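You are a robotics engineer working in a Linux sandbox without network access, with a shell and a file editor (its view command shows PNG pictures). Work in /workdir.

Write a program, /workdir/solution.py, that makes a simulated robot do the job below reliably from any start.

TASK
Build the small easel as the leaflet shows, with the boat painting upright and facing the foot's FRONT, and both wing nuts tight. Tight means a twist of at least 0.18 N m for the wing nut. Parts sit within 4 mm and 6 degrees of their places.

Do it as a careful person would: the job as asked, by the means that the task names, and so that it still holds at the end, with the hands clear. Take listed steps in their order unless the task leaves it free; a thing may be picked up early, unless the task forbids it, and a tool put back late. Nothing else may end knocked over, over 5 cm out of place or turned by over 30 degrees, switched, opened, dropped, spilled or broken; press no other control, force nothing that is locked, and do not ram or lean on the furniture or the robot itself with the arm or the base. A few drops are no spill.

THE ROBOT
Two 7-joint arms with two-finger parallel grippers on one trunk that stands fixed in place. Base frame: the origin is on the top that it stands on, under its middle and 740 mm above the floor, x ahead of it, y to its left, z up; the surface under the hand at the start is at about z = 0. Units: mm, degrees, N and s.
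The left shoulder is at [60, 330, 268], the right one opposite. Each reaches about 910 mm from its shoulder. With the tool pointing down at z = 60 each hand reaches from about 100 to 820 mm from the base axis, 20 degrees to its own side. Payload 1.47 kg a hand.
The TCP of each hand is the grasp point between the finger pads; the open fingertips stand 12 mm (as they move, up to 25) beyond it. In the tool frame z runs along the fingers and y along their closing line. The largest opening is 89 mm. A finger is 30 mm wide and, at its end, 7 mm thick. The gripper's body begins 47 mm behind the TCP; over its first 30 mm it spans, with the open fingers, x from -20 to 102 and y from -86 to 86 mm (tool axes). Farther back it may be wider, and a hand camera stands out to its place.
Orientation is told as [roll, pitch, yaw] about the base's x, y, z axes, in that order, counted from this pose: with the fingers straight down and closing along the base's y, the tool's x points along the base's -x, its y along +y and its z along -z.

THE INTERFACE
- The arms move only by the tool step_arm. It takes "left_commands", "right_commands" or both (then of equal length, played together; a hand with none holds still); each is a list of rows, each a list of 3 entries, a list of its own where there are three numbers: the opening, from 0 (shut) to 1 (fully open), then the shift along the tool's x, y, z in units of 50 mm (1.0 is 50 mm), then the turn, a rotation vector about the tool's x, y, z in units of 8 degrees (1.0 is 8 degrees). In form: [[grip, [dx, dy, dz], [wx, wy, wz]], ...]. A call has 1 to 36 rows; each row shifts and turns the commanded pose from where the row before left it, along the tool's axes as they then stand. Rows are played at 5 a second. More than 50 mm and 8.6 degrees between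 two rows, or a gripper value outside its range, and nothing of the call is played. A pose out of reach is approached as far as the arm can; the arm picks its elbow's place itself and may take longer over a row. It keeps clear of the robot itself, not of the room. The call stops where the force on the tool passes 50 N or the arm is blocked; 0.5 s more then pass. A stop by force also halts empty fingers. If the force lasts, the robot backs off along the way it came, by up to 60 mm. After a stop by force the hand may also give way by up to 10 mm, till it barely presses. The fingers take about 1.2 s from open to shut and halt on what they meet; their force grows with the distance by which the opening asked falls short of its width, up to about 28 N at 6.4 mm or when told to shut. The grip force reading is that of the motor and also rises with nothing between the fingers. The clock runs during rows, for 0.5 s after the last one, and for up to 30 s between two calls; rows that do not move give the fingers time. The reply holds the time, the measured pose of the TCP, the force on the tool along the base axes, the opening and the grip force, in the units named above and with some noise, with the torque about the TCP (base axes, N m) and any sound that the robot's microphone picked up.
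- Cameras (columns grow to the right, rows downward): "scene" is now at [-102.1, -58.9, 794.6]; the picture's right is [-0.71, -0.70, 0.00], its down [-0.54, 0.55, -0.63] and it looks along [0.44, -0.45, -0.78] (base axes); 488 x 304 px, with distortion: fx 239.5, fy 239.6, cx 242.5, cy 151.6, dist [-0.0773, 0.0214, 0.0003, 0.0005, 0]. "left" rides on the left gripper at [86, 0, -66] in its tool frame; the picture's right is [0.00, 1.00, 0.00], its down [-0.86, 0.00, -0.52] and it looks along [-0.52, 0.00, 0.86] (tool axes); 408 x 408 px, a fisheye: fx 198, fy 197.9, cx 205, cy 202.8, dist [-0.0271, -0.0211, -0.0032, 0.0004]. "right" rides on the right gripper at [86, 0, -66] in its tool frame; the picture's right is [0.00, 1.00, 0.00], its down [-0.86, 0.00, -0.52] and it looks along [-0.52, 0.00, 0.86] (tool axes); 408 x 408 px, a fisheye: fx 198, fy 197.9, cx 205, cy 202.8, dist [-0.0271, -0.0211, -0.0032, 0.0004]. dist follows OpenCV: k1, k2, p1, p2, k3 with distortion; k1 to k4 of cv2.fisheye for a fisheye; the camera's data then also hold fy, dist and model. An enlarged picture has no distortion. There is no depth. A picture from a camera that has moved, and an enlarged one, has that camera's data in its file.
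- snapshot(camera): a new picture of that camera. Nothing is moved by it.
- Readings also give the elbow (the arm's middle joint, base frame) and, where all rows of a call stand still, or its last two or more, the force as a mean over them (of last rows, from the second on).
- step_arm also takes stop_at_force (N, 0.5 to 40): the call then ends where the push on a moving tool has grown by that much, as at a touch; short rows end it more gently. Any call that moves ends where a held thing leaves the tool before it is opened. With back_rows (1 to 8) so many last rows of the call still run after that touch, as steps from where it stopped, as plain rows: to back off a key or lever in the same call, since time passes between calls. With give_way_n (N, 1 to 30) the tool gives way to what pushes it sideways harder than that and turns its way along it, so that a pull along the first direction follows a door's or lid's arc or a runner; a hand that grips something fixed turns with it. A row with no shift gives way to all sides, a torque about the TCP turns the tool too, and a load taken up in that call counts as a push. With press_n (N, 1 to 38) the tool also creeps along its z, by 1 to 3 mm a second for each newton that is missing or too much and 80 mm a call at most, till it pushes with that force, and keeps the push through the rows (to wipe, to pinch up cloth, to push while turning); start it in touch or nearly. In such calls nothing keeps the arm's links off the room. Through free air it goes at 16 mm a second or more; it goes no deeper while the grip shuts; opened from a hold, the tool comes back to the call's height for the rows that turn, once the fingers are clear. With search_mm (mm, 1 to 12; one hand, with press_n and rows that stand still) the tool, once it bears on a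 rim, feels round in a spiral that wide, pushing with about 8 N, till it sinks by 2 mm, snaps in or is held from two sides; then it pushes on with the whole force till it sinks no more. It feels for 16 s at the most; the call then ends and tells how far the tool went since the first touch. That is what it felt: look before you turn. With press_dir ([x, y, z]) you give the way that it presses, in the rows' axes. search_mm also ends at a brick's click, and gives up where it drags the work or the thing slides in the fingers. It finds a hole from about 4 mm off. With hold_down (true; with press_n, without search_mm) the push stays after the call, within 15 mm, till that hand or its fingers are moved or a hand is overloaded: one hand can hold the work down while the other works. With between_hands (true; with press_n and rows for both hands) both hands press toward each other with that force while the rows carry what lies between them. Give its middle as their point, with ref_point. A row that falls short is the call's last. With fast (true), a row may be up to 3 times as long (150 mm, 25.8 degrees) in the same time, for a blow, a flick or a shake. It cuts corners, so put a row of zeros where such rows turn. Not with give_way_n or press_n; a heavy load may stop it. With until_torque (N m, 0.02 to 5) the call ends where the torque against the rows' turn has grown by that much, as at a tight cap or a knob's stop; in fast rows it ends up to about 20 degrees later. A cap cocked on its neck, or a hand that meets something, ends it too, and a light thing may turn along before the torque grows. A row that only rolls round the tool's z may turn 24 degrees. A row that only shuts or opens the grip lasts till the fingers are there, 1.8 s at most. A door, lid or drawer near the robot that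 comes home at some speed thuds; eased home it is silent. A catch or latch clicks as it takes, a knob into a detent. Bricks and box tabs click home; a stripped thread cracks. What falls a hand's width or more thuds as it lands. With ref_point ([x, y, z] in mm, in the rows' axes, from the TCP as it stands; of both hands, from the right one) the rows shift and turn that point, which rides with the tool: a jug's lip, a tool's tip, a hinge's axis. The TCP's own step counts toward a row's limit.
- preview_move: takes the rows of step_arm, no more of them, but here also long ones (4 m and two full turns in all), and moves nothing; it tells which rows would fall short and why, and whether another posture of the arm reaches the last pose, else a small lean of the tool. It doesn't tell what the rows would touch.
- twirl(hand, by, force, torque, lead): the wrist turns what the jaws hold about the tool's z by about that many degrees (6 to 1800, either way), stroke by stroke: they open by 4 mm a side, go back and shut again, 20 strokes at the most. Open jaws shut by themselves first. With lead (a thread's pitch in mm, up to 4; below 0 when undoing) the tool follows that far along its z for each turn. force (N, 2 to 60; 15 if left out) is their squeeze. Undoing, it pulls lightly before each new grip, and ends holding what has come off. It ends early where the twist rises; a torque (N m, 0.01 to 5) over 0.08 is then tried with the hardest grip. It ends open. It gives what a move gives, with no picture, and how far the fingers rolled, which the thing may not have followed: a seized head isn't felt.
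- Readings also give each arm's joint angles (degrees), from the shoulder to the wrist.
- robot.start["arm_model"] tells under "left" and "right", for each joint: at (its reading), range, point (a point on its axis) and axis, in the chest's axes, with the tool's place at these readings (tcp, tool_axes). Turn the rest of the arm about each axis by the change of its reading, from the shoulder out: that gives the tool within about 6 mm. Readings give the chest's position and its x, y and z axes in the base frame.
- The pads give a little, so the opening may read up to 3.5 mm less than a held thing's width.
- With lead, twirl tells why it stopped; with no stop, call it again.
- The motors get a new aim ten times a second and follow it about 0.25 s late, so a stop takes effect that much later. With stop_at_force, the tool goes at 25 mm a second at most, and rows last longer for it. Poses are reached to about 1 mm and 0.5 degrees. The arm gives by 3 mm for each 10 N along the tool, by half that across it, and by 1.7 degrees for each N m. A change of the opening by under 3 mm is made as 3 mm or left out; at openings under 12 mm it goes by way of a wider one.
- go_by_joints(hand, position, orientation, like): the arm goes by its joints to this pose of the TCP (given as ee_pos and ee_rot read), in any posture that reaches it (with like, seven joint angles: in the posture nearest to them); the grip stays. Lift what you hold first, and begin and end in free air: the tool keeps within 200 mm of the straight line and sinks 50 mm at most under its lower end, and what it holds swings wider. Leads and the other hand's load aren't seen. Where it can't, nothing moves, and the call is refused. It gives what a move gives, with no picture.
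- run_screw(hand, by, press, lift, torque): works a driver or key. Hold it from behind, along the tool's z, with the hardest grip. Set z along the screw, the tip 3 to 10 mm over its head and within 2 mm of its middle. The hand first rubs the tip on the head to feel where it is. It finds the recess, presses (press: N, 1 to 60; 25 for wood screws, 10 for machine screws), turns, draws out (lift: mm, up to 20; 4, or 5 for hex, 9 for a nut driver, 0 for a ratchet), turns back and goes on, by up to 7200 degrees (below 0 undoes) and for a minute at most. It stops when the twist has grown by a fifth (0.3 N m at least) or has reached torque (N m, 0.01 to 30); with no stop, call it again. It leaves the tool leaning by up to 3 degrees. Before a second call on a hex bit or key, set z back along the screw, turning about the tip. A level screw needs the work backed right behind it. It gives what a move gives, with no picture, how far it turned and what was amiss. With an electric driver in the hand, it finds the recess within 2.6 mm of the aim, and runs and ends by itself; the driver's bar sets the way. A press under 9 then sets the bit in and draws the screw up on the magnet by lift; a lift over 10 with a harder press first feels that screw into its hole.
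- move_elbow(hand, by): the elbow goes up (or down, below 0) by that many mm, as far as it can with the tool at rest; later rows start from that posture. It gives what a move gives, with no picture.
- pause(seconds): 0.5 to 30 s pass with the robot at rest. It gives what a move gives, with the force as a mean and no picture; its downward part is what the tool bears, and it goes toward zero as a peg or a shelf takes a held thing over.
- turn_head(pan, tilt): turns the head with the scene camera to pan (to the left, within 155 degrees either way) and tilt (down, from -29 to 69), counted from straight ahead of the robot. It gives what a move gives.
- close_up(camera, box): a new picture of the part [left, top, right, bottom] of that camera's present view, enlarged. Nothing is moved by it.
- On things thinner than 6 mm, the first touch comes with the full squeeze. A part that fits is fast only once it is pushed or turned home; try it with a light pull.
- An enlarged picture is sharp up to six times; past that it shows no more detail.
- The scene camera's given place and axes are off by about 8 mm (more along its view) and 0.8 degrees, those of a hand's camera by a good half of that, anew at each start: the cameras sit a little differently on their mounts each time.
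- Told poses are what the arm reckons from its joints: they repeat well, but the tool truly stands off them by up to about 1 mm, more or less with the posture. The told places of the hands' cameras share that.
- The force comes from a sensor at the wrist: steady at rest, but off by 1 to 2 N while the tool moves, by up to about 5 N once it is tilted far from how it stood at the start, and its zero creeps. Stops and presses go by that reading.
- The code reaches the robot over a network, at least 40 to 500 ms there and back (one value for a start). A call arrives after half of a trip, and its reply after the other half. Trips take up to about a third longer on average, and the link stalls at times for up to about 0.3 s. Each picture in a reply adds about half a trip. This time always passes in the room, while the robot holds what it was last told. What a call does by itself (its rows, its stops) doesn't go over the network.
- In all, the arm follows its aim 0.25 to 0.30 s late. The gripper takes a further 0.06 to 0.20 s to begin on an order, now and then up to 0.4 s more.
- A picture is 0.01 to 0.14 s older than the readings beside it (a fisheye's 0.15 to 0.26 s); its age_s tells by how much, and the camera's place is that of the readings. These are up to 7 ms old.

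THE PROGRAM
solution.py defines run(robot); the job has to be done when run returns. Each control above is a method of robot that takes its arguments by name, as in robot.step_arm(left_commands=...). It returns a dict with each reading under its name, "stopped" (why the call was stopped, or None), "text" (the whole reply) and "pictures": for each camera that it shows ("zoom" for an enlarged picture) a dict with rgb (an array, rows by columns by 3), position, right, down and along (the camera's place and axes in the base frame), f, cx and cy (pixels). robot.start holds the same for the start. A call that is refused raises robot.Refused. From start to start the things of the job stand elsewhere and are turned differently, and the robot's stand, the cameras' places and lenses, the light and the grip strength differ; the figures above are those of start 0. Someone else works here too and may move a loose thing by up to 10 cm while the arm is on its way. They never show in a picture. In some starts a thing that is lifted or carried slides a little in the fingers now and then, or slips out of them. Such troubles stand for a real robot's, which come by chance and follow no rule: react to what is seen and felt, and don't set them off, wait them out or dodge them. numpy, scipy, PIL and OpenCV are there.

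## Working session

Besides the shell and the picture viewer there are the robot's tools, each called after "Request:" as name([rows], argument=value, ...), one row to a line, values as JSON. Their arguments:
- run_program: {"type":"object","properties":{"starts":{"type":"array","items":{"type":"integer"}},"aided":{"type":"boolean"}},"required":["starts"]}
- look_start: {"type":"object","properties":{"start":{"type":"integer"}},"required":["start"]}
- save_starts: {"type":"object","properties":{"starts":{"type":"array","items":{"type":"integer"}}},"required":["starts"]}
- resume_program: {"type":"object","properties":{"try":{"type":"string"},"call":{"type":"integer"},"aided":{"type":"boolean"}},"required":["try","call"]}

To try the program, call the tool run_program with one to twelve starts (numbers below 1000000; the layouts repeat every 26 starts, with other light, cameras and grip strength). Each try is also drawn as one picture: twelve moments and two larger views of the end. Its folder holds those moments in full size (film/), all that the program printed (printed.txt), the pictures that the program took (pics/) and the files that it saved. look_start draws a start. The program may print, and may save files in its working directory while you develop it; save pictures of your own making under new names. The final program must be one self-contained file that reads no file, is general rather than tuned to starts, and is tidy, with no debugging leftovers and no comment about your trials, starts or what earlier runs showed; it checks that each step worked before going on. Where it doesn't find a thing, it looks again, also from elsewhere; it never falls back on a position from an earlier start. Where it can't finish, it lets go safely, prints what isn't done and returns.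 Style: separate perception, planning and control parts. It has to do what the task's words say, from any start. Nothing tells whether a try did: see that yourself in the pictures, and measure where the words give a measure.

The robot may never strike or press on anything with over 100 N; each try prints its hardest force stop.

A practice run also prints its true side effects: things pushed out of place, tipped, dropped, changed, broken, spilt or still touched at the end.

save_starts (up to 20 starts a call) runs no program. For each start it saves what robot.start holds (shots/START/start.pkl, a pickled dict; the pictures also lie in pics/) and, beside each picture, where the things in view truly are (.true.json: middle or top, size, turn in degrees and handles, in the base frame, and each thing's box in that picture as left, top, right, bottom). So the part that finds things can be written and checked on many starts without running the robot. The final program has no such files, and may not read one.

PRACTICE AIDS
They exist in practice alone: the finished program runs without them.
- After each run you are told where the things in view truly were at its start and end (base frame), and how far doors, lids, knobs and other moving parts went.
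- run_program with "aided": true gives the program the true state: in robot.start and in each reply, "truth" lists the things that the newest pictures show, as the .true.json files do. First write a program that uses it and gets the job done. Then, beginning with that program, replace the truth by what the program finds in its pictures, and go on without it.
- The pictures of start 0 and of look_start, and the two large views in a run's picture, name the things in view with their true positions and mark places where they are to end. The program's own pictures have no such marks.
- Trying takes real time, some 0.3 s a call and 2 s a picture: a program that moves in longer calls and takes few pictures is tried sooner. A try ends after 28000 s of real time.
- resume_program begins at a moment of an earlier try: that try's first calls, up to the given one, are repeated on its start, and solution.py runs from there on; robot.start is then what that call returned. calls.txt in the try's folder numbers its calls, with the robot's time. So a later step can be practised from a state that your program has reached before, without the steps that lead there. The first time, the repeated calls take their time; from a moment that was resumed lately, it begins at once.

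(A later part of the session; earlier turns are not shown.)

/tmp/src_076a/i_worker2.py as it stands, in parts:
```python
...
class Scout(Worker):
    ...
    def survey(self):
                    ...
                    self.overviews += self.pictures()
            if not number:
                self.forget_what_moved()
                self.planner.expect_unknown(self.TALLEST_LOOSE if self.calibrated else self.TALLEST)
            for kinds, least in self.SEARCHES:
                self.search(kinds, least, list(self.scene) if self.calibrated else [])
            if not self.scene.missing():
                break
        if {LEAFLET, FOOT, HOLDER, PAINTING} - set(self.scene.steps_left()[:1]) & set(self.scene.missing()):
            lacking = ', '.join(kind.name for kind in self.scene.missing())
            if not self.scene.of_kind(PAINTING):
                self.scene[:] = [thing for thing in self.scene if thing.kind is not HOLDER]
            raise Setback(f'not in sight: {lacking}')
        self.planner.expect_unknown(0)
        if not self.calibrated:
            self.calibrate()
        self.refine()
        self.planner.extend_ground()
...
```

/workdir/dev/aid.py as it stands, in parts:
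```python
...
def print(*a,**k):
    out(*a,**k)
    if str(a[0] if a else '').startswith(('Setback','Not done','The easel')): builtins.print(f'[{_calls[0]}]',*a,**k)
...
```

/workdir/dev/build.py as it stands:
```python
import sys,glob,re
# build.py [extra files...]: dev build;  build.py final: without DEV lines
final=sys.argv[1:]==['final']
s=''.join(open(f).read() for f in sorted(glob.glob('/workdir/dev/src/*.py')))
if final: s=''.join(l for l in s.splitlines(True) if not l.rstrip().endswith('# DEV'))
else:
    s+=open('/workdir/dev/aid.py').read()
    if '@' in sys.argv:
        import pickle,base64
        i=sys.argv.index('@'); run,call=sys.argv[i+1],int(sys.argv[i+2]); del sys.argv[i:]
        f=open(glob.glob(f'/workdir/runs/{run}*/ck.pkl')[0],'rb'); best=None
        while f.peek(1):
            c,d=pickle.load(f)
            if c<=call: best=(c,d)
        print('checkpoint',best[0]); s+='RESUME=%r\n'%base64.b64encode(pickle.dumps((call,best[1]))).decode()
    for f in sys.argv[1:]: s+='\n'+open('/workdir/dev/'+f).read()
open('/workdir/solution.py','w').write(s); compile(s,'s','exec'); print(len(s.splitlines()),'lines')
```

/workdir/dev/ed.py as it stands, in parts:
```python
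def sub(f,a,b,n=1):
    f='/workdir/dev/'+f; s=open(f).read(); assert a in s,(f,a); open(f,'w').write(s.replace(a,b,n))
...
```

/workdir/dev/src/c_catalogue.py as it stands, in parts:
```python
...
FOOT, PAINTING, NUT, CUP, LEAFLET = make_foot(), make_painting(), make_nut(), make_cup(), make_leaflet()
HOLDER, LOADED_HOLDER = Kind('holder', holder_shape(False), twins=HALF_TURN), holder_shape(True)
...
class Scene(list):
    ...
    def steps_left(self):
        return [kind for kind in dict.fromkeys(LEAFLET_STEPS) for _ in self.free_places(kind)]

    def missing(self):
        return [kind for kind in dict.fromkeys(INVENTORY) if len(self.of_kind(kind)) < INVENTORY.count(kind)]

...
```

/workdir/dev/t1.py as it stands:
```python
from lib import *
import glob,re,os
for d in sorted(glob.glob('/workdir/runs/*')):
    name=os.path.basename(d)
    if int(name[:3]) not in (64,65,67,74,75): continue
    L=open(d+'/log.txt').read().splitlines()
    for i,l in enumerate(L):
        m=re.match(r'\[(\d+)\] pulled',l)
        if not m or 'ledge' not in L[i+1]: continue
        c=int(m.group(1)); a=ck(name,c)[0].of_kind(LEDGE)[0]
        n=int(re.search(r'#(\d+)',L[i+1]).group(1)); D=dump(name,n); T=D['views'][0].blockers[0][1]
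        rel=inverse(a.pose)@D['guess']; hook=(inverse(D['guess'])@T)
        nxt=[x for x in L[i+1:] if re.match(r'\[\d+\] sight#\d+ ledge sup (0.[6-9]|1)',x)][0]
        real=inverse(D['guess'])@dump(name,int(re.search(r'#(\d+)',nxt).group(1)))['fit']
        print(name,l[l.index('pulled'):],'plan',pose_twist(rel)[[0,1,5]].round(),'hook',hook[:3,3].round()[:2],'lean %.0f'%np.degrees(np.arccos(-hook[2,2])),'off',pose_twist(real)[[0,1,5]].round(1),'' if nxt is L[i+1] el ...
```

```bash
cd /workdir/dev; python - <<'E'
from ed import *
sub('src/i_worker2.py',"""        if {LEAFLET, FOOT, HOLDER, PAINTING} - set(self.scene.steps_left()[:1]) & set(self.scene.missing()):
""","""        landmarks = {LEAFLET, FOOT, HOLDER, PAINTING} - set(self.scene.steps_left()[:1])
        if landmarks & set(self.scene.missing()):
""")
E
python build.py; timeout 575 python tplan.py 4 5 15 17 20 21 22 23 24 14 7 19 25 1 > tplan.b; cut -c1-230 tplan.b
```

```text
2942 lines
 4  [ledg:2/2.7] [canv:0/0.1] [wing:0/5.6] back:1/2.7 upri:0/0.7 upri:0/1.5 ledg:0/0.9 pain:1/1.8 canv:0/0.2 head:0/0.1 wing:0/0.5 wing:0/0.8 dipp:1/1.3 dipp:2/3.0 75s out [-40, -32, -20] [-40, -39, -20]
 5  [ledg:2/2.3] back:0/0.1 upri:0/0.3 upri:0/0.3 ledg:0/0.9 pain:1/1.4 canv:0/1.1 head:0/0.1 wing:0/0.5 wing:0/0.8 dipp:1/1.3 [foot42:1.6] dipp:1/1.3 113s out [-46, -8, 4] [-47, -46, -28]
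15  [rake(x0,l42)30:3.2] [ledg:2/2.3] [wing:0/3.1] back:0/0.1 upri:0/0.9 upri:1/1.8 ledg:0/1.0 pain:1/1.9 canv:0/0.1 head:0/0.2 wing:0/0.3 wing:0/1.0 dipp:1/1.3 dipp:1/1.4 66s out [-47, -24, 7] [-47, -24, -19]
17  [head:0/0.2] [wing:0/2.0] back:0/0.1 upri:0/0.4 upri:0/0.4 ledg:0/1.4 pain:1/1.5 canv:0/2.8 head:0/1.1 wing:0/0.4 wing:0/0.8 dipp:1/1.3 dipp:1/1.9 78s out [-27, -23, -12] [-27, -23, -12]
20  [upri:0/0.1] back:0/0.2 upri:0/2.1 upri:1/2.2 [rake(x-36,l42)90:6.7] ledg:0/0.9 pain:1/1.8 canv:0/0.2 head:0/0.2 wing:0/0.4 wing:0/0.6 dipp:1/1.3 dipp:1/1.4 128s out [-63, -37, -17] [-63, -37, -17]
21  [canv:0/0.2] back:0/1.6 upri:1/1.9 upri:1/3.1 [rake(x0,l42)60:3.6] ledg:0/1.5 pain:1/1.7 canv:0/0.5 head:0/0.2 wing:0/0.5 wing:0/0.7 dipp:1/1.3 dipp:1/1.4 96s out [-30, -22, -9] [-47, -30, -18]
22  [ledg:4/5.4] back:0/1.2 upri:1/1.7 upri:1/3.1 ledg:0/1.3 pain:1/1.2 canv:0/0.5 head:0/1.7 wing:0/0.4 wing:0/0.8 dipp:1/1.3 dipp:1/1.3 60s out [-33, -31, -8] [-33, -31, -8]
23  back:0/0.3 upri:0/2.1 upri:1/3.1 [rake(x0,l42)60:3.2] ledg:0/1.5 pain:1/2.0 canv:0/0.1 head:0/0.2 wing:0/0.3 wing:0/0.4 dipp:1/1.3 dipp:1/1.4 91s out [-32, -20, -13] [-32, -23, -14]
24  [ledg:2/6.2] [canv:0/0.2] back:0/0.2 upri:0/1.5 upri:1/2.8 ledg:0/0.9 pain:1/1.3 canv:0/0.5 head:0/0.2 wing:0/0.6 wing:0/1.0 dipp:1/1.3 dipp:1/1.4 82s out [-27, -26, -8] [-60, -27, -8]
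14  [ledg:1/1.5] back:0/0.1 upri:0/0.3 upri:0/1.3 ledg:0/0.9 pain:1/2.0 canv:0/0.4 head:0/0.1 wing:0/0.9 wing:0/1.1 dipp:1/1.6 dipp:1/3.6 52s out [-26, -24, -22] [-27, -24, -22]
 7  [head:2/5.1] [wing:0/2.9] back:0/0.2 upri:0/1.5 upri:1/2.1 ledg:0/1.2 pain:1/1.6 canv:0/0.6 head:0/0.2 wing:0/0.5 wing:0/1.0 dipp:1/1.3 dipp:1/1.3 55s out [-35, -28, -27] [-35, -28, -27]
19  [canv:0/0.1] back:0/0.2 upri:0/1.0 upri:0/2.0 ledg:0/1.3 pain:1/1.4 canv:0/0.2 head:0/0.2 wing:0/0.4 wing:0/1.0 dipp:1/1.3 dipp:1/1.5 43s out [-54, -27, 15] [-54, -27, -21]
 1  [wing:0/2.9] back:0/0.1 upri:0/2.0 upri:0/2.9 ledg:0/1.0 pain:1/1.9 canv:1/4.2 head:0/0.2 wing:0/0.4 wing:0/0.7 dipp:1/1.3 dipp:1/1.4 41s out [-50, -44, -8] [-50, -44, -8]
25  [canv:1/2.3] back:0/0.2 upri:1/2.6 upri:0/3.2 ledg:0/2.7 pain:1/2.0 canv:0/1.5 head:0/2.2 wing:0/0.7 wing:0/1.0 dipp:1/1.3 dipp:1/1.6 58s out [-56, -33, -17] [-56, -35, -17]
```

Request:
run_program(starts=[237,242,243,244,245,246,247,249,250,252,254,257])

```text
start 237: the program ran to its end; ended at 1224 s after 799 calls; force stops 0; side effects: none; picture: runs/076_start237/film.png
truly, at the start (base frame, mm): easel foot middle [566.0, -396.0, 22.0], turned 153.0 degrees; notched back rail middle [414.0, -114.0, 13.0], turned -143.0 degrees; easel upright middle [704.0, -473.0, 7.0], turned 132.0 degrees; dipper cup middle [243.0, -57.0, 16.0], turned -161.0 degrees; easel upright middle [741.0, -522.0, 7.0], turned 137.0 degrees; dipper cup middle [356.0, 79.0, 16.0], turned 128.0 degrees; easel ledge middle [797.0, -653.0, 11.0], turned 78.0 degrees; small boat painting middle [360.0, -324.0, 68.0], turned 97.0 degrees; canvas clamp middle [520.0, -208.0, 11.0], turned -140.0 degrees; head rail middle [492.0, -122.0, 6.0],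 turned -141.0 degrees; wing nut middle [329.0, -38.0, 11.0], turned -125.0 degrees; wing nut middle [444.0, 5.0, 11.0], turned -123.0 degrees; leaflet middle [450.0, -654.0, 133.0], turned 135.0 degrees; canvas holder middle [360.0, -324.0, 15.0], turned 97.0 degrees
truly, at the end (base frame, mm): easel foot middle [567.0, -398.0, 22.0], turned 152.0 degrees; notched back rail middle [542.0, -447.0, 17.0], turned 152.0 degrees; easel upright middle [631.0, -426.0, 125.0], turned 150.0 degrees; dipper cup middle [677.0, -433.0, 58.0], turned 72.0 degrees; easel upright middle [507.0, -361.0, 125.0], turned 150.0 degrees; dipper cup middle [477.0, -326.0, 58.0], turned 60.0 degrees; easel ledge middle [575.0, -382.0, 55.0], turned 152.0 degrees; small boat painting middle [577.0, -379.0, 116.0], turned 153.0 degrees; canvas clamp middle [574.0, -386.0, 179.0], turned 152.0 degrees; head rail middle [569.0, -393.0, 227.0], turned 153.0 degrees; wing nut middle [631.0, -426.0, 243.0], turned -140.0 degrees; wing nut middle [507.0, -361.0, 243.0], turned -119.0 degrees; leaflet middle [450.0, -654.0, 133.0], turned 135.0 degrees
[799] The easel is built, and both wing nuts are tight.

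start 242: the program ran to its end; ended at 1800 s after 1157 calls; force stops 0; side effects: none; picture: runs/076_start242/film.png
truly, at the start (base frame, mm): easel foot middle [575.0, -326.0, 22.0], turned 151.0 degrees; notched back rail middle [183.0, -9.0, 13.0], turned 150.0 degrees; easel upright middle [717.0, -394.0, 7.0], turned 137.0 degrees; dipper cup middle [129.0, -133.0, 16.0], turned 98.0 degrees; easel upright middle [731.0, -464.0, 7.0], turned 129.0 degrees; dipper cup middle [254.0, -152.0, 16.0], turned 127.0 degrees; easel ledge middle [829.0, -564.0, 11.0], turned 38.0 degrees; small boat painting middle [341.0, -256.0, 68.0], turned 129.0 degrees; canvas clamp middle [481.0, -163.0, 11.0], turned -134.0 degrees; head rail middle [388.0, -91.0, 6.0], turned -123.0 degrees; wing nut middle [287.0, 8.0, 11.0], turned -133.0 degrees; wing nut middle [364.0, -23.0, 11.0], turned -157.0 degrees; leaflet middle [382.0, -531.0, 133.0], turned 133.0 degrees; canvas holder middle [341.0, -256.0, 15.0], turned 129.0 degrees
truly, at the end (base frame, mm): easel foot middle [576.0, -330.0, 22.0], turned 150.0 degrees; notched back rail middle [548.0, -377.0, 17.0], turned 150.0 degrees; easel upright middle [639.0, -361.0, 125.0], turned -32.0 degrees; dipper cup middle [684.0, -369.0, 58.0], turned 8.0 degrees; easel upright middle [518.0, -290.0, 125.0], turned 149.0 degrees; dipper cup middle [489.0, -254.0, 58.0], turned 156.0 degrees; easel ledge middle [585.0, -314.0, 55.0], turned 150.0 degrees; small boat painting middle [587.0, -311.0, 116.0], turned 149.0 degrees; canvas clamp middle [583.0, -318.0, 179.0], turned 149.0 degrees; head rail middle [579.0, -324.0, 227.0], turned 150.0 degrees; wing nut middle [639.0, -361.0,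 243.0], turned -120.0 degrees; wing nut middle [519.0, -290.0, 243.0], turned 61.0 degrees; leaflet middle [382.0, -531.0, 133.0], turned 133.0 degrees
[228] Setback: the upright is not between the fingers.
[333] Setback: the upright is not between the fingers.
[444] Setback: the arm was stopped on its way: stopped (right hand): the held thing left the tool; the commanded pose is now the measured one.
[593] Setback: the arm was stopped on its way: stopped (right hand): the held thing left the tool; the commanded pose is now the measured one.
[1057] Setback: the arm was stopped on its way: stopped (right hand): the held thing left the tool; the commanded pose is now the measured one.
[1157] The easel is built, and both wing nuts are tight.

start 243: the program ran to its end; ended at 1458 s after 956 calls; force stops 0; side effects: none; picture: runs/076_start243/film.png
truly, at the start (base frame, mm): easel foot middle [599.0, -232.0, 22.0], turned 158.0 degrees; notched back rail middle [421.0, 5.0, 13.0], turned -136.0 degrees; easel upright middle [676.0, -383.0, 7.0], turned 137.0 degrees; dipper cup middle [303.0, 71.0, 16.0], turned 40.0 degrees; easel upright middle [736.0, -395.0, 7.0], turned 135.0 degrees; dipper cup middle [99.0, -89.0, 16.0], turned 17.0 degrees; easel ledge middle [784.0, -510.0, 11.0], turned -110.0 degrees; small boat painting middle [296.0, -165.0, 68.0], turned 104.0 degrees; canvas clamp middle [487.0, -91.0, 11.0], turned -127.0 degrees; head rail middle [432.0, -37.0, 6.0], turned -135.0 degrees; wing nut middle [418.0, 86.0, 11.0], turned -133.0 degrees; wing nut middle [231.0, -20.0, 11.0], turned -121.0 degrees; canvas holder middle [296.0, -165.0, 15.0], turned 104.0 degrees; leaflet middle [406.0, -508.0, 133.0],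 turned 130.0 degrees
truly, at the end (base frame, mm): easel foot middle [598.0, -234.0, 22.0], turned 157.0 degrees; notched back rail middle [576.0, -284.0, 17.0], turned 158.0 degrees; easel upright middle [535.0, -203.0, 125.0], turned 156.0 degrees; dipper cup middle [501.0, -171.0, 58.0], turned 51.0 degrees; easel upright middle [664.0, -256.0, 125.0], turned -24.0 degrees; dipper cup middle [710.0, -258.0, 58.0], turned -106.0 degrees; easel ledge middle [605.0, -218.0, 55.0], turned 157.0 degrees; small boat painting middle [607.0, -214.0, 116.0], turned 157.0 degrees; canvas clamp middle [603.0, -221.0, 179.0], turned 157.0 degrees; head rail middle [599.0, -230.0, 227.0], turned 158.0 degrees; wing nut middle [664.0, -256.0, 243.0], turned -111.0 degrees; wing nut middle [535.0, -203.0, 243.0], turned -111.0 degrees; leaflet middle [406.0, -508.0, 133.0], turned 130.0 degrees
[204] Setback: the upright has moved between the fingers.
[768] Setback: the arm was stopped on its way: stopped (right hand): the held thing left the tool; the commanded pose is now the measured one.
[956] The easel is built, and both wing nuts are tight.

start 244: the program ran to its end; ended at 1547 s after 1003 calls; force stops 0; side effects: none; picture: runs/076_start244/film.png
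truly, at the start (base frame, mm): easel foot middle [597.0, -270.0, 22.0], turned 137.0 degrees; notched back rail middle [426.0, 33.0, 13.0], turned -136.0 degrees; easel upright middle [682.0, -361.0, 7.0], turned 133.0 degrees; dipper cup middle [194.0, -61.0, 16.0], turned -174.0 degrees; easel upright middle [746.0, -374.0, 7.0], turned 137.0 degrees; dipper cup middle [289.0, 148.0, 16.0], turned -172.0 degrees; easel ledge middle [817.0, -467.0, 11.0], turned -113.0 degrees; small boat painting middle [287.0, -175.0, 68.0], turned 127.0 degrees; canvas clamp middle [473.0, -144.0, 11.0], turned -142.0 degrees; head rail middle [451.0, -46.0, 6.0], turned -149.0 degrees; wing nut middle [342.0, 110.0, 11.0], turned -122.0 degrees; wing nut middle [314.0, 33.0, 11.0], turned -103.0 degrees; leaflet middle [433.0, -497.0, 133.0], turned 131.0 degrees; canvas holder middle [287.0, -175.0, 15.0], turned 127.0 degrees
truly, at the end (base frame, mm): easel foot middle [596.0, -273.0, 22.0], turned 137.0 degrees; notched back rail middle [559.0, -314.0, 17.0], turned 137.0 degrees; easel upright middle [548.0, -222.0, 125.0], turned -44.0 degrees; dipper cup middle [693.0, -336.0, 58.0], turned 67.0 degrees; easel upright middle [650.0, -317.0, 125.0], turned -45.0 degrees; dipper cup middle [527.0, -180.0, 58.0], turned 85.0 degrees; easel ledge middle [608.0, -261.0, 55.0], turned 137.0 degrees; small boat painting middle [611.0, -257.0, 116.0], turned 137.0 degrees; canvas clamp middle [605.0, -263.0, 179.0], turned 137.0 degrees; head rail middle [599.0, -269.0, 227.0], turned 138.0 degrees; wing nut middle [548.0, -222.0, 243.0], turned -112.0 degrees; wing nut middle [650.0, -317.0, 243.0], turned -113.0 degrees; leaflet middle [433.0, -497.0, 133.0], turned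 131.0 degrees
[195] Setback: the upright is not between the fingers.
[546] Setback: the wing nut is not where it was.
[613] Setback: the arm was stopped on its way: stopped (right hand): the held thing left the tool; the commanded pose is now the measured one.
[1003] The easel is built, and both wing nuts are tight.

start 245: the program ran to its end; ended at 1520 s after 833 calls; force stops 0; side effects: none; picture: runs/076_start245/film.png
truly, at the start (base frame, mm): easel foot middle [617.0, -346.0, 22.0], turned 121.0 degrees; notched back rail middle [284.0, -128.0, 13.0], turned 118.0 degrees; easel upright middle [676.0, -510.0, 7.0], turned 135.0 degrees; dipper cup middle [174.0, -156.0, 16.0], turned 54.0 degrees; easel upright middle [785.0, -509.0, 7.0], turned 136.0 degrees; dipper cup middle [181.0, -391.0, 16.0], turned 154.0 degrees; easel ledge middle [762.0, -663.0, 11.0], turned -135.0 degrees; small boat painting middle [389.0, -380.0, 68.0], turned 135.0 degrees; canvas clamp middle [511.0, -209.0, 11.0], turned -144.0 degrees; head rail middle [457.0, -148.0, 6.0], turned -146.0 degrees; wing nut middle [422.0, -100.0, 11.0], turned -120.0 degrees; wing nut middle [388.0, -30.0, 11.0], turned -96.0 degrees; canvas holder middle [389.0, -380.0, 15.0], turned 135.0 degrees; leaflet middle [367.0, -670.0, 133.0], turned 142.0 degrees
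truly, at the end (base frame, mm): easel foot middle [615.0, -347.0, 22.0], turned 120.0 degrees; notched back rail middle [568.0, -375.0, 17.0], turned 120.0 degrees; easel upright middle [585.0, -284.0, 125.0], turned -61.0 degrees; dipper cup middle [689.0, -434.0, 58.0], turned -106.0 degrees; easel upright middle [655.0, -404.0, 125.0], turned -60.0 degrees; dipper cup middle [576.0, -238.0, 58.0], turned -87.0 degrees; easel ledge middle [630.0, -338.0, 55.0], turned 120.0 degrees; small boat painting middle [634.0, -336.0, 116.0], turned 120.0 degrees; canvas clamp middle [627.0, -340.0, 179.0], turned 120.0 degrees; head rail middle [620.0, -345.0, 227.0], turned 121.0 degrees; wing nut middle [585.0, -284.0, 243.0], turned -110.0 degrees; wing nut middle [655.0, -404.0, 243.0], turned -133.0 degrees; leaflet middle [367.0, -670.0, 133.0], turned 142.0 degrees; canvas holder middle [389.0, -380.0, 15.0], turned 135.0 degrees
[177] Setback: the back rail has moved between the fingers.
[833] The easel is built, and both wing nuts are tight.

start 246: the program ran to its end; ended at 1454 s after 850 calls; force stops 0; side effects: none; picture: runs/076_start246/film.png
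truly, at the start (base frame, mm): easel foot middle [586.0, -256.0, 22.0], turned 125.0 degrees; notched back rail middle [418.0, -46.0, 13.0], turned -119.0 degrees; easel upright middle [672.0, -379.0, 7.0], turned 133.0 degrees; dipper cup middle [158.0, -9.0, 16.0], turned -117.0 degrees; easel upright middle [757.0, -376.0, 7.0], turned 137.0 degrees; dipper cup middle [417.0, -337.0, 16.0], turned -33.0 degrees; easel ledge middle [783.0, -507.0, 11.0], turned -112.0 degrees; small boat painting middle [333.0, -175.0, 68.0], turned 150.0 degrees; canvas clamp middle [494.0, -91.0, 11.0], turned -142.0 degrees; head rail middle [738.0, -216.0, 6.0], turned 133.0 degrees; wing nut middle [408.0, 62.0, 9.0], turned -32.0 degrees; wing nut middle [265.0, -31.0, 9.0], turned -165.0 degrees; leaflet middle [401.0, -594.0, 133.0], turned 133.0 degrees; canvas holder middle [333.0, -175.0, 15.0], turned 150.0 degrees
truly, at the end (base frame, mm): easel foot middle [589.0, -255.0, 22.0], turned 124.0 degrees; notched back rail middle [543.0, -286.0, 17.0], turned 124.0 degrees; easel upright middle [553.0, -195.0, 125.0], turned -57.0 degrees; dipper cup middle [669.0, -338.0, 58.0], turned 166.0 degrees; easel upright middle [632.0, -310.0, 125.0], turned -58.0 degrees; dipper cup middle [541.0, -150.0, 58.0], turned 12.0 degrees; easel ledge middle [603.0, -245.0, 55.0], turned 124.0 degrees; small boat painting middle [607.0, -243.0, 116.0], turned 124.0 degrees; canvas clamp middle [600.0, -248.0, 179.0], turned 124.0 degrees; head rail middle [592.0, -253.0, 227.0], turned 125.0 degrees; wing nut middle [632.0, -310.0, 243.0], turned 51.0 degrees; wing nut middle [553.0, -195.0, 243.0], turned -107.0 degrees; leaflet middle [401.0, -594.0, 133.0], turned 133.0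 degrees
[176] Setback: the wing nut has moved.
[850] The easel is built, and both wing nuts are tight.

start 247: the program ran to its end; ended at 1575 s after 862 calls; force stops 0; side effects: none; picture: runs/076_start247/film.png
truly, at the start (base frame, mm): easel foot middle [545.0, -270.0, 22.0], turned 159.0 degrees; notched back rail middle [217.0, -46.0, 13.0], turned -135.0 degrees; easel upright middle [683.0, -338.0, 7.0], turned 137.0 degrees; dipper cup middle [231.0, 48.0, 16.0], turned -90.0 degrees; easel upright middle [724.0, -384.0, 7.0], turned 131.0 degrees; dipper cup middle [178.0, 92.0, 16.0], turned -131.0 degrees; easel ledge middle [764.0, -537.0, 11.0], turned 70.0 degrees; small boat painting middle [292.0, -181.0, 68.0], turned 110.0 degrees; canvas clamp middle [468.0, -96.0, 11.0], turned -133.0 degrees; head rail middle [376.0, -35.0, 6.0], turned -120.0 degrees; wing nut middle [323.0, 81.0, 11.0], turned -138.0 degrees; wing nut middle [369.0, 59.0, 11.0], turned -130.0 degrees; leaflet middle [387.0, -548.0, 133.0], turned 127.0 degrees; canvas holder middle [292.0, -181.0, 15.0], turned 110.0 degrees
truly, at the end (base frame, mm): easel foot middle [548.0, -267.0, 22.0], turned 158.0 degrees; notched back rail middle [527.0, -318.0, 17.0], turned 158.0 degrees; easel upright middle [614.0, -289.0, 125.0], turned -24.0 degrees; dipper cup middle [451.0, -204.0, 58.0], turned -113.0 degrees; easel upright middle [485.0, -237.0, 125.0], turned 157.0 degrees; dipper cup middle [660.0, -292.0, 58.0], turned -174.0 degrees; easel ledge middle [555.0, -251.0, 55.0], turned 158.0 degrees; small boat painting middle [557.0, -248.0, 116.0], turned 158.0 degrees; canvas clamp middle [553.0, -254.0, 179.0], turned 158.0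 degrees; head rail middle [549.0, -262.0, 227.0], turned 159.0 degrees; wing nut middle [614.0, -289.0, 243.0], turned -111.0 degrees; wing nut middle [485.0, -237.0, 243.0], turned -111.0 degrees; leaflet middle [387.0, -548.0, 133.0], turned 127.0 degrees
[313] Setback: the painting is not between the fingers.
[862] The easel is built, and both wing nuts are tight.

start 249: the program ran to its end; ended at 1312 s after 874 calls; force stops 0; side effects: none; picture: runs/076_start249/film.png
truly, at the start (base frame, mm): easel foot middle [578.0, -311.0, 22.0], turned -133.0 degrees; notched back rail middle [402.0, -37.0, 13.0], turned -133.0 degrees; easel upright middle [717.0, -386.0, 7.0], turned 148.0 degrees; dipper cup middle [171.0, -78.0, 16.0], turned -174.0 degrees; easel upright middle [710.0, -537.0, 7.0], turned 135.0 degrees; dipper cup middle [286.0, -30.0, 16.0], turned -48.0 degrees; easel ledge middle [784.0, -634.0, 11.0], turned 47.0 degrees; small boat painting middle [340.0, -288.0, 68.0], turned 127.0 degrees; canvas clamp middle [481.0, -184.0, 11.0], turned -128.0 degrees; head rail middle [404.0, -142.0, 6.0], turned -139.0 degrees; wing nut middle [399.0, 63.0, 11.0], turned -143.0 degrees; wing nut middle [350.0, 32.0, 9.0], turned 103.0 degrees; leaflet middle [361.0, -608.0, 133.0], turned 133.0 degrees; canvas holder middle [340.0, -288.0, 15.0], turned 127.0 degrees
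truly, at the end (base frame, mm): easel foot middle [581.0, -312.0, 22.0], turned -134.0 degrees; notched back rail middle [621.0, -350.0, 17.0], turned 46.0 degrees; easel upright middle [529.0, -359.0, 125.0], turned 45.0 degrees; dipper cup middle [487.0, -380.0, 58.0], turned 40.0 degrees; easel upright middle [625.0, -258.0, 125.0], turned -136.0 degrees; dipper cup middle [643.0, -215.0, 58.0], turned -41.0 degrees; easel ledge middle [567.0, -300.0, 55.0], turned -133.0 degrees; small boat painting middle [565.0, -297.0, 116.0], turned -133.0 degrees; canvas clamp middle [570.0, -302.0, 179.0], turned -134.0 degrees; head rail middle [576.0, -308.0, 227.0], turned -133.0 degrees; wing nut middle [625.0, -258.0, 243.0], turned -123.0 degrees; wing nut middle [529.0, -359.0, 243.0], turned -125.0 degrees; canvas holder middle [340.0, -288.0, 15.0], turned 127.0 degrees
[205] Setback: the back rail is not between the fingers.
[874] The easel is built, and both wing nuts are tight.

start 250: the program ran to its end; ended at 1558 s after 890 calls; force stops 0; side effects: none; picture: runs/076_start250/film.png
truly, at the start (base frame, mm): easel foot middle [613.0, -380.0, 22.0], turned -59.0 degrees; notched back rail middle [442.0, -113.0, 13.0], turned 27.0 degrees; easel upright middle [741.0, -461.0, 7.0], turned 137.0 degrees; dipper cup middle [646.0, -185.0, 16.0], turned -57.0 degrees; easel upright middle [800.0, -479.0, 7.0], turned 137.0 degrees; dipper cup middle [356.0, 26.0, 16.0], turned 32.0 degrees; easel ledge middle [835.0, -592.0, 11.0], turned -121.0 degrees; small boat painting middle [369.0, -319.0, 68.0], turned 139.0 degrees; canvas clamp middle [509.0, -222.0, 11.0], turned -131.0 degrees; head rail middle [246.0, -191.0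, 6.0], turned 30.0 degrees; wing nut middle [442.0, -7.0, 9.0], turned 139.0 degrees; wing nut middle [355.0, -59.0, 9.0], turned -30.0 degrees; leaflet middle [443.0, -643.0, 133.0], turned 143.0 degrees; canvas holder middle [369.0, -319.0, 15.0], turned 139.0 degrees
truly, at the end (base frame, mm): easel foot middle [615.0, -377.0, 22.0], turned -59.0 degrees; notched back rail middle [663.0, -349.0, 17.0], turned -59.0 degrees; easel upright middle [575.0, -320.0, 125.0], turned -61.0 degrees; dipper cup middle [655.0, -486.0, 58.0], turned -77.0 degrees; easel upright middle [647.0, -440.0, 125.0], turned -60.0 degrees; dipper cup middle [539.0, -290.0, 58.0], turned 33.0 degrees; easel ledge middle [599.0, -386.0, 55.0], turned -60.0 degrees; small boat painting middle [596.0, -387.0, 116.0], turned -59.0 degrees; canvas clamp middle [603.0, -384.0, 179.0], turned -60.0 degrees; head rail middle [611.0, -380.0, 227.0], turned 121.0 degrees; wing nut middle [575.0, -320.0, 243.0], turned -126.0 degrees; wing nut middle [647.0, -439.0, 243.0], turned 51.0 degrees; canvas holder middle [369.0, -319.0, 15.0], turned 139.0 degrees; leaflet middle [443.0, -643.0, 133.0], turned 143.0 degrees
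[447] Setback: the head rail has moved between the fingers.
[890] The easel is built, and both wing nuts are tight.

start 252: the program ran to its end; ended at 1153 s after 760 calls; force stops 0; side effects: none; picture: runs/076_start252/film.png
truly, at the start (base frame, mm): easel foot middle [572.0, -278.0, 22.0], turned 153.0 degrees; notched back rail middle [418.0, -3.0, 13.0], turned 49.0 degrees; easel upright middle [692.0, -358.0, 7.0], turned 137.0 degrees; dipper cup middle [274.0, -16.0, 16.0], turned 71.0 degrees; easel upright middle [766.0, -376.0, 7.0], turned 140.0 degrees; dipper cup middle [167.0, -160.0, 16.0], turned -51.0 degrees; easel ledge middle [821.0, -495.0, 11.0], turned 68.0 degrees; small boat painting middle [322.0, -194.0, 68.0], turned 163.0 degrees; canvas clamp middle [534.0, -88.0, 11.0], turned -136.0 degrees; head rail middle [452.0, -62.0, 6.0], turned -133.0 degrees; wing nut middle [385.0, 93.0, 11.0], turned -136.0 degrees; wing nut middle [358.0, 18.0, 11.0], turned -94.0 degrees; leaflet middle [446.0, -521.0, 133.0], turned 141.0 degrees; canvas holder middle [322.0, -194.0, 15.0], turned 163.0 degrees
truly, at the end (base frame, mm): easel foot middle [573.0, -275.0, 22.0], turned 153.0 degrees; notched back rail middle [547.0, -324.0, 17.0], turned -27.0 degrees; easel upright middle [513.0, -239.0, 125.0], turned 150.0 degrees; dipper cup middle [683.0, -310.0, 58.0], turned -15.0 degrees; easel upright middle [637.0, -303.0, 125.0], turned -29.0 degrees; dipper cup middle [481.0, -204.0, 58.0], turned 0.0 degrees; easel ledge middle [581.0, -260.0, 55.0], turned 152.0 degrees; small boat painting middle [583.0, -257.0, 116.0], turned 152.0 degrees; canvas clamp middle [580.0, -263.0, 179.0], turned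 152.0 degrees; head rail middle [575.0, -272.0, 227.0], turned 153.0 degrees; wing nut middle [513.0, -239.0, 243.0], turned -120.0 degrees; wing nut middle [637.0, -303.0, 243.0], turned -117.0 degrees; leaflet middle [446.0, -521.0, 133.0], turned 141.0 degrees
[760] The easel is built, and both wing nuts are tight.

start 254: the program ran to its end; ended at 1390 s after 777 calls; force stops 0; side effects: none; picture: runs/076_start254/film.png
truly, at the start (base frame, mm): easel foot middle [532.0, -280.0, 22.0], turned 127.0 degrees; notched back rail middle [651.0, -132.0, 13.0], turned 120.0 degrees; easel upright middle [714.0, -315.0, 7.0], turned 126.0 degrees; dipper cup middle [225.0, 104.0, 16.0], turned -47.0 degrees; easel upright middle [745.0, -386.0, 7.0], turned 135.0 degrees; dipper cup middle [180.0, 45.0, 16.0], turned -55.0 degrees; easel ledge middle [835.0, -466.0, 11.0], turned 73.0 degrees; small boat painting middle [291.0, -167.0, 68.0], turned 114.0 degrees; canvas clamp middle [503.0, -65.0, 11.0], turned -145.0 degrees; head rail middle [418.0, -18.0, 6.0], turned -146.0 degrees; wing nut middle [432.0, 116.0, 11.0], turned -159.0 degrees; wing nut middle [341.0, 65.0, 11.0], turned -96.0 degrees; leaflet middle [395.0, -522.0, 133.0], turned 143.0 degrees; canvas holder middle [291.0, -167.0, 15.0], turned 114.0 degrees
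truly, at the end (base frame, mm): easel foot middle [529.0, -280.0, 22.0], turned 126.0 degrees; notched back rail middle [484.0, -313.0, 17.0], turned 126.0 degrees; easel upright middle [492.0, -221.0, 125.0], turned 124.0 degrees; dipper cup middle [479.0, -176.0, 58.0], turned -41.0 degrees; easel upright middle [574.0, -333.0, 125.0], turned -54.0 degrees; dipper cup middle [613.0, -359.0, 58.0], turned -124.0 degrees; easel ledge middle [543.0, -270.0, 55.0], turned 126.0 degrees; small boat painting middle [546.0, -267.0, 116.0], turned 126.0 degrees; canvas clamp middle [540.0, -272.0, 179.0], turned 126.0 degrees; head rail middle [533.0, -278.0, 227.0], turned 127.0 degrees; wing nut middle [492.0, -221.0, 243.0], turned -107.0 degrees; wing nut middle [574.0, -333.0, 243.0], turned -126.0 degrees; leaflet middle [395.0, -522.0, 133.0], turned 143.0 degrees
[777] The easel is built, and both wing nuts are tight.

start 257: the program ran to its end; ended at 1314 s after 782 calls; force stops 0; side effects: none; picture: runs/076_start257/film.png
truly, at the start (base frame, mm): easel foot middle [562.0, -285.0, 22.0], turned 126.0 degrees; notched back rail middle [388.0, -52.0, 13.0], turned 76.0 degrees; easel upright middle [629.0, -439.0, 7.0], turned 135.0 degrees; dipper cup middle [346.0, 123.0, 16.0], turned -121.0 degrees; easel upright middle [746.0, -421.0, 7.0], turned 133.0 degrees; dipper cup middle [185.0, -124.0, 16.0], turned -133.0 degrees; easel ledge middle [813.0, -501.0, 11.0], turned -122.0 degrees; small boat painting middle [323.0, -241.0, 68.0], turned 122.0 degrees; canvas clamp middle [603.0, -101.0, 11.0], turned 138.0 degrees; head rail middle [170.0, 49.0, 6.0], turned 9.0 degrees; wing nut middle [403.0, 89.0, 11.0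], turned 178.0 degrees; wing nut middle [307.0, 12.0, 11.0], turned -81.0 degrees; leaflet middle [362.0, -532.0, 133.0], turned 129.0 degrees; canvas holder middle [323.0, -241.0, 15.0], turned 122.0 degrees
truly, at the end (base frame, mm): easel foot middle [562.0, -286.0, 22.0], turned 126.0 degrees; notched back rail middle [517.0, -318.0, 17.0], turned 126.0 degrees; easel upright middle [526.0, -227.0, 125.0], turned 124.0 degrees; dipper cup middle [513.0, -183.0, 58.0], turned 172.0 degrees; easel upright middle [607.0, -340.0, 125.0], turned -55.0 degrees; dipper cup middle [645.0, -366.0, 58.0], turned 108.0 degrees; easel ledge middle [577.0, -276.0, 55.0], turned 126.0 degrees; small boat painting middle [580.0, -273.0, 116.0], turned 126.0 degrees; canvas clamp middle [574.0, -278.0, 179.0], turned 126.0 degrees; head rail middle [566.0, -283.0, 227.0], turned -54.0 degrees; wing nut middle [607.0, -340.0, 243.0], turned 56.0 degrees; wing nut middle [526.0, -227.0, 243.0], turned -102.0 degrees; leaflet middle [362.0, -532.0, 133.0], turned 129.0 degrees
[782] The easel is built, and both wing nuts are tight.
```

```bash
cd /workdir/dev; cp -r src /tmp/src_076; for d in ../runs/0{59,64,65,67,74,75,76}*; do echo $(basename $d) $(tail -1 $d/calls.txt | cut -c1-70); done | sort -k2 -n | tail -6; tail -3 ../runs/076_start242/calls.txt | cut -c1-150; sed -i 's/not in (64,65,67,74,75)/not in (76,)/' t1.py; python t1.py; grep -c CRASH ../runs/076*/log.txt; for d in ../runs/076*; do grep tighten $d/log.txt | awk '{print}' | python -c "
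import sys,re
v=[float(re.findall(r'\[([^\]]*)\]',l)[2].split()[2]) for l in sys.stdin]
print([round(a,2) for a,b in zip(v,v[1:]+[0]) if b<a-0.1],end=' ')"; done
```

```text
059_start163 1111 1742.1 s close_up
067_start198 1134 1735.8 s close_up
076_start242 1157 1799.9 s close_up
074_start214 1194 2111.7 s close_up
075_start221 1234 1844.9 s close_up
067_start202 2018 3942.2 s close_up
1155 1799.7 s pause
1156 1799.8 s snapshot
1157 1799.9 s close_up
076_start237 pulled [ 0.7 -1.5  1. ] 88.8 plan [-11.  84.  16.] hook [ 20. -39.] lean 42 off [-5.2 -1.3  0.3] 
076_start242 pulled [ 1.7 -1.7  5.6] 88.8 plan [-17.  49.   2.] hook [-36. -38.] lean 54 off [ 4.7 -5.3 -1.6] 
076_start243 pulled [-0.1  0.1  0.4] 88.8 plan [  1. -55.  -0.] hook [-0. 40.] lean 30 off [-1.2 -2.3  0.1] 
076_start244 pulled [1.1 0.  2.5] 88.9 plan [ -1. -25.  -5.] hook [-0. 38.] lean 42 off [-1.5  2.1  0.2] 
076_start244 pulled [0.1 0.2 2.1] 88.9 plan [ -0. -55.   0.] hook [20. 38.] lean 42 off [-3.3  2.  -0.7] 
076_start245 pulled [ 1.2 -1.5  2. ] 88.8 plan [ -0. -25.   0.] hook [-0. 39.] lean 42 off [-2.6 -2.8 -5.4] 
076_start246 pulled [-1.4 -1.4 -0.1] 88.7 plan [  0. -55.  -0.] hook [-1. 40.] lean 30 off [-0.4 -0.2  0.1] 
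076_start247 pulled [1.9 0.5 4.3] 88.8 plan [-8. 24.  0.] hook [  0. -38.] lean 54 off [ 3.4 -4.6  0.2] LOST
076_start249 pulled [-0.7  0.6 -1.3] 88.8 plan [ 1. 25. -5.] hook [ -0. -38.] lean 42 off [ 0.1 -0.4  0.1] 
076_start250 pulled [0.  0.7 0.4] 88.8 plan [   0. -115.   -0.] hook [49. 38.] lean 42 off [-19.7   2.8 -21.9] 
076_start252 pulled [ 0.6 -0.2  0.7] 88.7 plan [-12.  84.  16.] hook [ 20. -38.] lean 42 off [-9.5  3.9 11.5] 
076_start254 pulled [-0.8 -0.1  2.3] 88.9 plan [ 0. 85. -0.] hook [-20. -39.] lean 42 off [ 1.6 -2.1 -1.1] 
076_start257 pulled [ 0.5 -0.1  0.9] 88.3 plan [  0. -55.  -0.] hook [ 0. 39.] lean 42 off [-0.6  3.  -0.1] 
../runs/076_start237/log.txt:0
../runs/076_start242/log.txt:0
../runs/076_start243/log.txt:0
../runs/076_start244/log.txt:0
../runs/076_start245/log.txt:0
../runs/076_start246/log.txt:0
../runs/076_start247/log.txt:0
../runs/076_start249/log.txt:0
../runs/076_start250/log.txt:0
../runs/076_start252/log.txt:0
../runs/076_start254/log.txt:0
../runs/076_start257/log.txt:0
[0.31, 0.28] [0.29, 0.31] [0.29, 0.31] [0.3, 0.3] [0.32, 0.29] [0.32, 0.31] [0.31, 0.33] [0.34, 0.32] [0.31, 0.3] [0.31, 0.34] [0.3, 0.33] [0.33, 0.33] 
```

View /workdir/runs/076_start242/film.png

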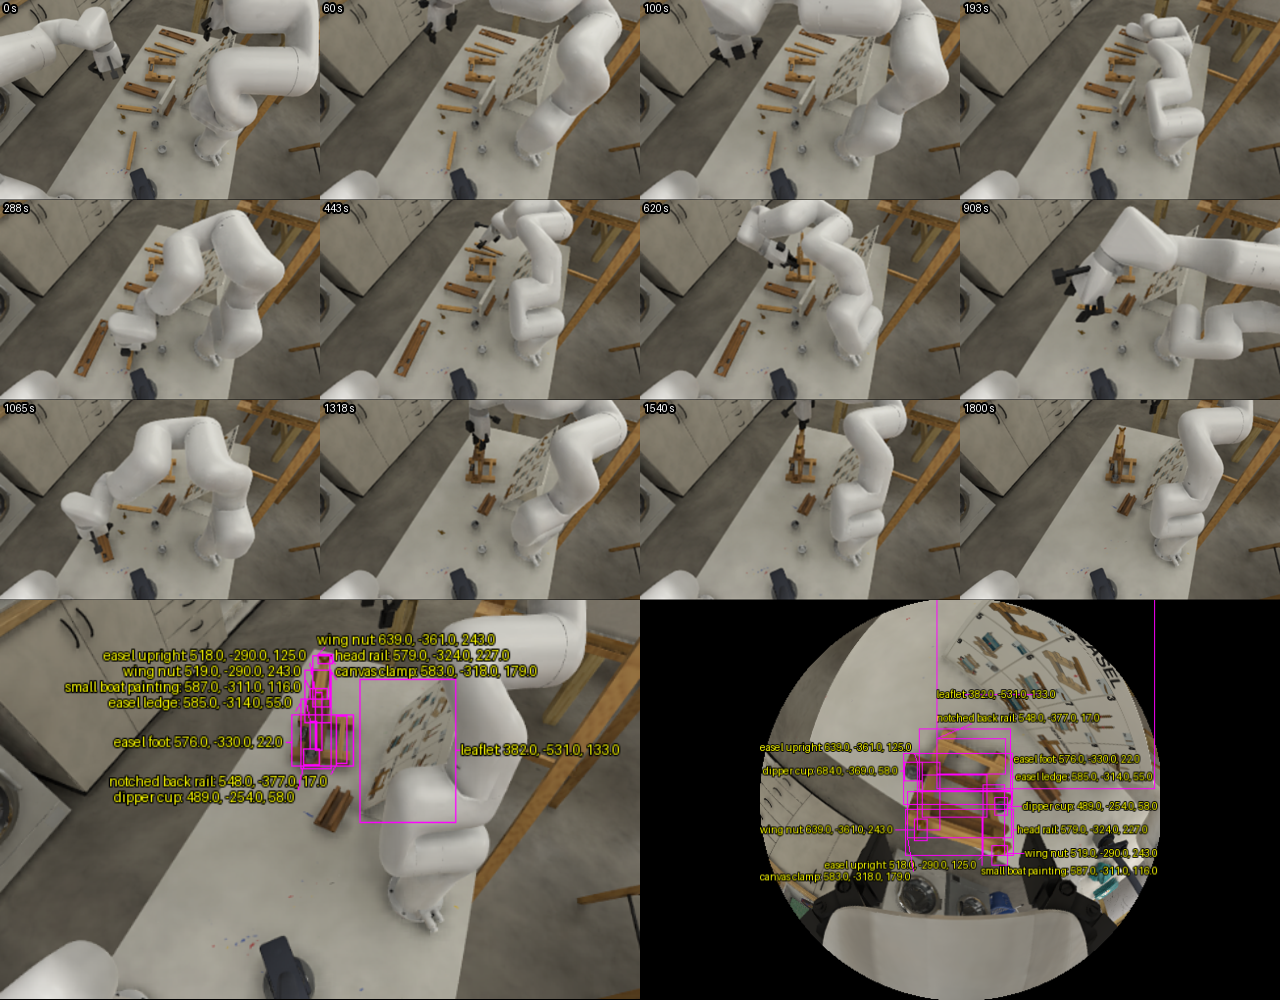

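```bash
cd /workdir/dev; python build.py final; cd ..; awk 'length>120{print FILENAME": "FNR}' solution.py; grep -nE "DEV|note\(|keep\(|drop_test|Spy|_B\[|open\(|truth|pickle|import " solution.py; grep -n "print(" solution.py; python - <<'E'
import ast,re,collections,builtins,symtable
s=open('/workdir/solution.py').read(); t=ast.parse(s)
names=collections.Counter(re.findall(r'[A-Za-z_]\w*',s))
defs=[n.name for n in ast.walk(t) if isinstance(n,(ast.FunctionDef,ast.ClassDef))]
defs+=[x.id for n in ast.walk(t) if isinstance(n,ast.Assign) for tg in n.targets for x in ast.walk(tg) if isinstance(x,ast.Name)]
defs+=[x.attr for n in ast.walk(t) if isinstance(n,ast.Assign) for tg in n.targets for x in ast.walk(tg) if isinstance(x,ast.Attribute)]
print('once',sorted({d for d in defs if names[d]<2}))
# undefined globals, unused locals and arguments
g={}; exec(compile(s,'s','exec'),g)
def walk(tab):
    for sym in tab.get_symbols():
        if sym.is_global() and sym.is_referenced() and sym.get_name() not in g and not hasattr(builtins,sym.get_name()): print('UNDEFINED',tab.get_name(),sym.get_name())
    for c in tab.get_children(): walk(c)
walk(symtable.symtable(s,'s','exec'))
for f in ast.walk(t):
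    if isinstance(f,ast.FunctionDef):
        loads={n.id for n in ast.walk(f) if isinstance(n,ast.Name) and isinstance(n.ctx,ast.Load)}
        stores={n.id for n in ast.walk(f) if isinstance(n,ast.Name) and isinstance(n.ctx,ast.Store)}|{a.arg for a in f.args.args}
        u=stores-loads-{'_','self','cls'}
        if u: print('unused',f.name,u)
E
python -m pyflakes solution.py 2>&1 | head; grep -nE "^\s*#|  # " solution.py | grep -v "=====" 
```

```text
2800 lines
12:import contextlib
13:import functools
14:import itertools
15:import warnings
16:from dataclasses import dataclass, field, replace
18:import cv2
19:import numpy as np
20:from scipy.optimize import least_squares, linprog
21:from scipy.sparse.csgraph import dijkstra
22:from scipy.spatial import ConvexHull
23:from scipy.spatial.transform import Rotation
1508:    def is_open(self, tools, posture, bulk, obstacles):
2534:                if self.planner.is_open(line(arm.tool, aside), arm.posture, self.bulk, obstacles):
2620:                 if self.planner.is_open(tipping(seat, side) @ self.hold.tool, arm.posture, self.bulk, obstacles)]
266:    def add_print(self, corners, normal):
456:    shape.add_print(np.array([[-30, -67, 28], [30, -67, 28], [30, -49, 28], [-30, -49, 28]]), Z)
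917:def footprint(solids, size):
971:    covered = footprint([apply(kind.resting(170, 170, 0, rest), solid) for solid in kind.shape.solids], (340, 340))
2793:            print(f'Setback: {trouble}.')
2800:    print('Not done: ' + '; '.join(undone) + '.' if undone else 'The easel is built, and both wing nuts are tight.')
once ['__add__', '__getitem__']
UNDEFINED top roll
python3.13: No module named pyflakes
25:warnings.filterwarnings('ignore', 'Gimbal lock')    # any of the angles that give the same orientation will do
28:# Geometry. Poses are 4 x 4 matrices; lengths are in mm and angles in degrees.
110:# Shapes: what the things look like and how much room they take
298:# The catalogue. A part's frame is that of the built easel: x right, y back, z up.
376:    rests: list = field(default_factory=lambda: [np.eye(4)])    # turns in which it can lie, the usual one first
377:    twins: list = field(default_factory=lambda: [np.eye(4)])    # turns that leave it the same
378:    places: list = field(default_factory=list)                  # its poses in the foot's frame
379:    grasps: list = field(default_factory=list)                  # for building it in
380:    carries: list = field(default_factory=list)                 # further grasps, for moving it on the table
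381:    pulls: list = field(default_factory=list)                   # grasps and hooks for pulling it over the table
382:    rolled: list = field(default_factory=list)                  # grasps across a long part that lies the wrong way up
383:    ends: list = field(default_factory=list)                    # grasps on its ends, for the hand that rolls it over
384:    flips: list = field(default_factory=list)                   # turns that leave all but its ribs the same
385:    travel: float = 0.0                                         # how far above its place it is free of the easel
386:    stand_off: float = 0.0                                      # how far in front of that it waits
387:    play: tuple = (0.6, 0.6)                                    # how widely to feel for its place, along tool x and y
431:IN_HOLDER = 8               # how high the painting stands in its holder
432:PITCH, THREAD = 1.0, 5.0    # how far a wing nut sinks in a turn, and in all
589:ROUGH = 10.0    # the doubt, in mm, about a thing that has only been glimpsed
653:# Perception, part 1: pictures, and fitting shapes to their edges
856:        # Blur makes a whole outline look wider or narrower, which must not be taken for distance.
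910:# Perception, part 2: finding the things on the table
1229:# Planning, part 1: the arm's kinematics
1338:# Planning, part 2: free ways, grasps and places to look from
1342:# The room behind the leaflet, in its frame. The table ends there, and furniture may stand close by.
1348:# The poses in which the left hand holds a long part by its end, to roll it over.
1915:# Control, part 1: one arm, its jaws and its camera
2058:# Control, part 2: getting about, looking, taking and putting down
2061:# How far a thing may have moved in the fingers, and how much better a picture must bear that out to be believed.
2082:    # ---- getting about
2112:    # ---- looking
2149:    # ---- taking and putting down
2321:# Control, part 3: looking round for the things
2491:# The job: the leaflet's steps
2494:PATIENCE = 10    # setbacks in a row, with no step gained, after which the job is given up
2652:                # The touch tells how far down the tenon reaches, so that the picture can tell how it has swung.
2792:        except Exception as trouble:    # whatever it was, the next attempt starts from free hands and a fresh look
```

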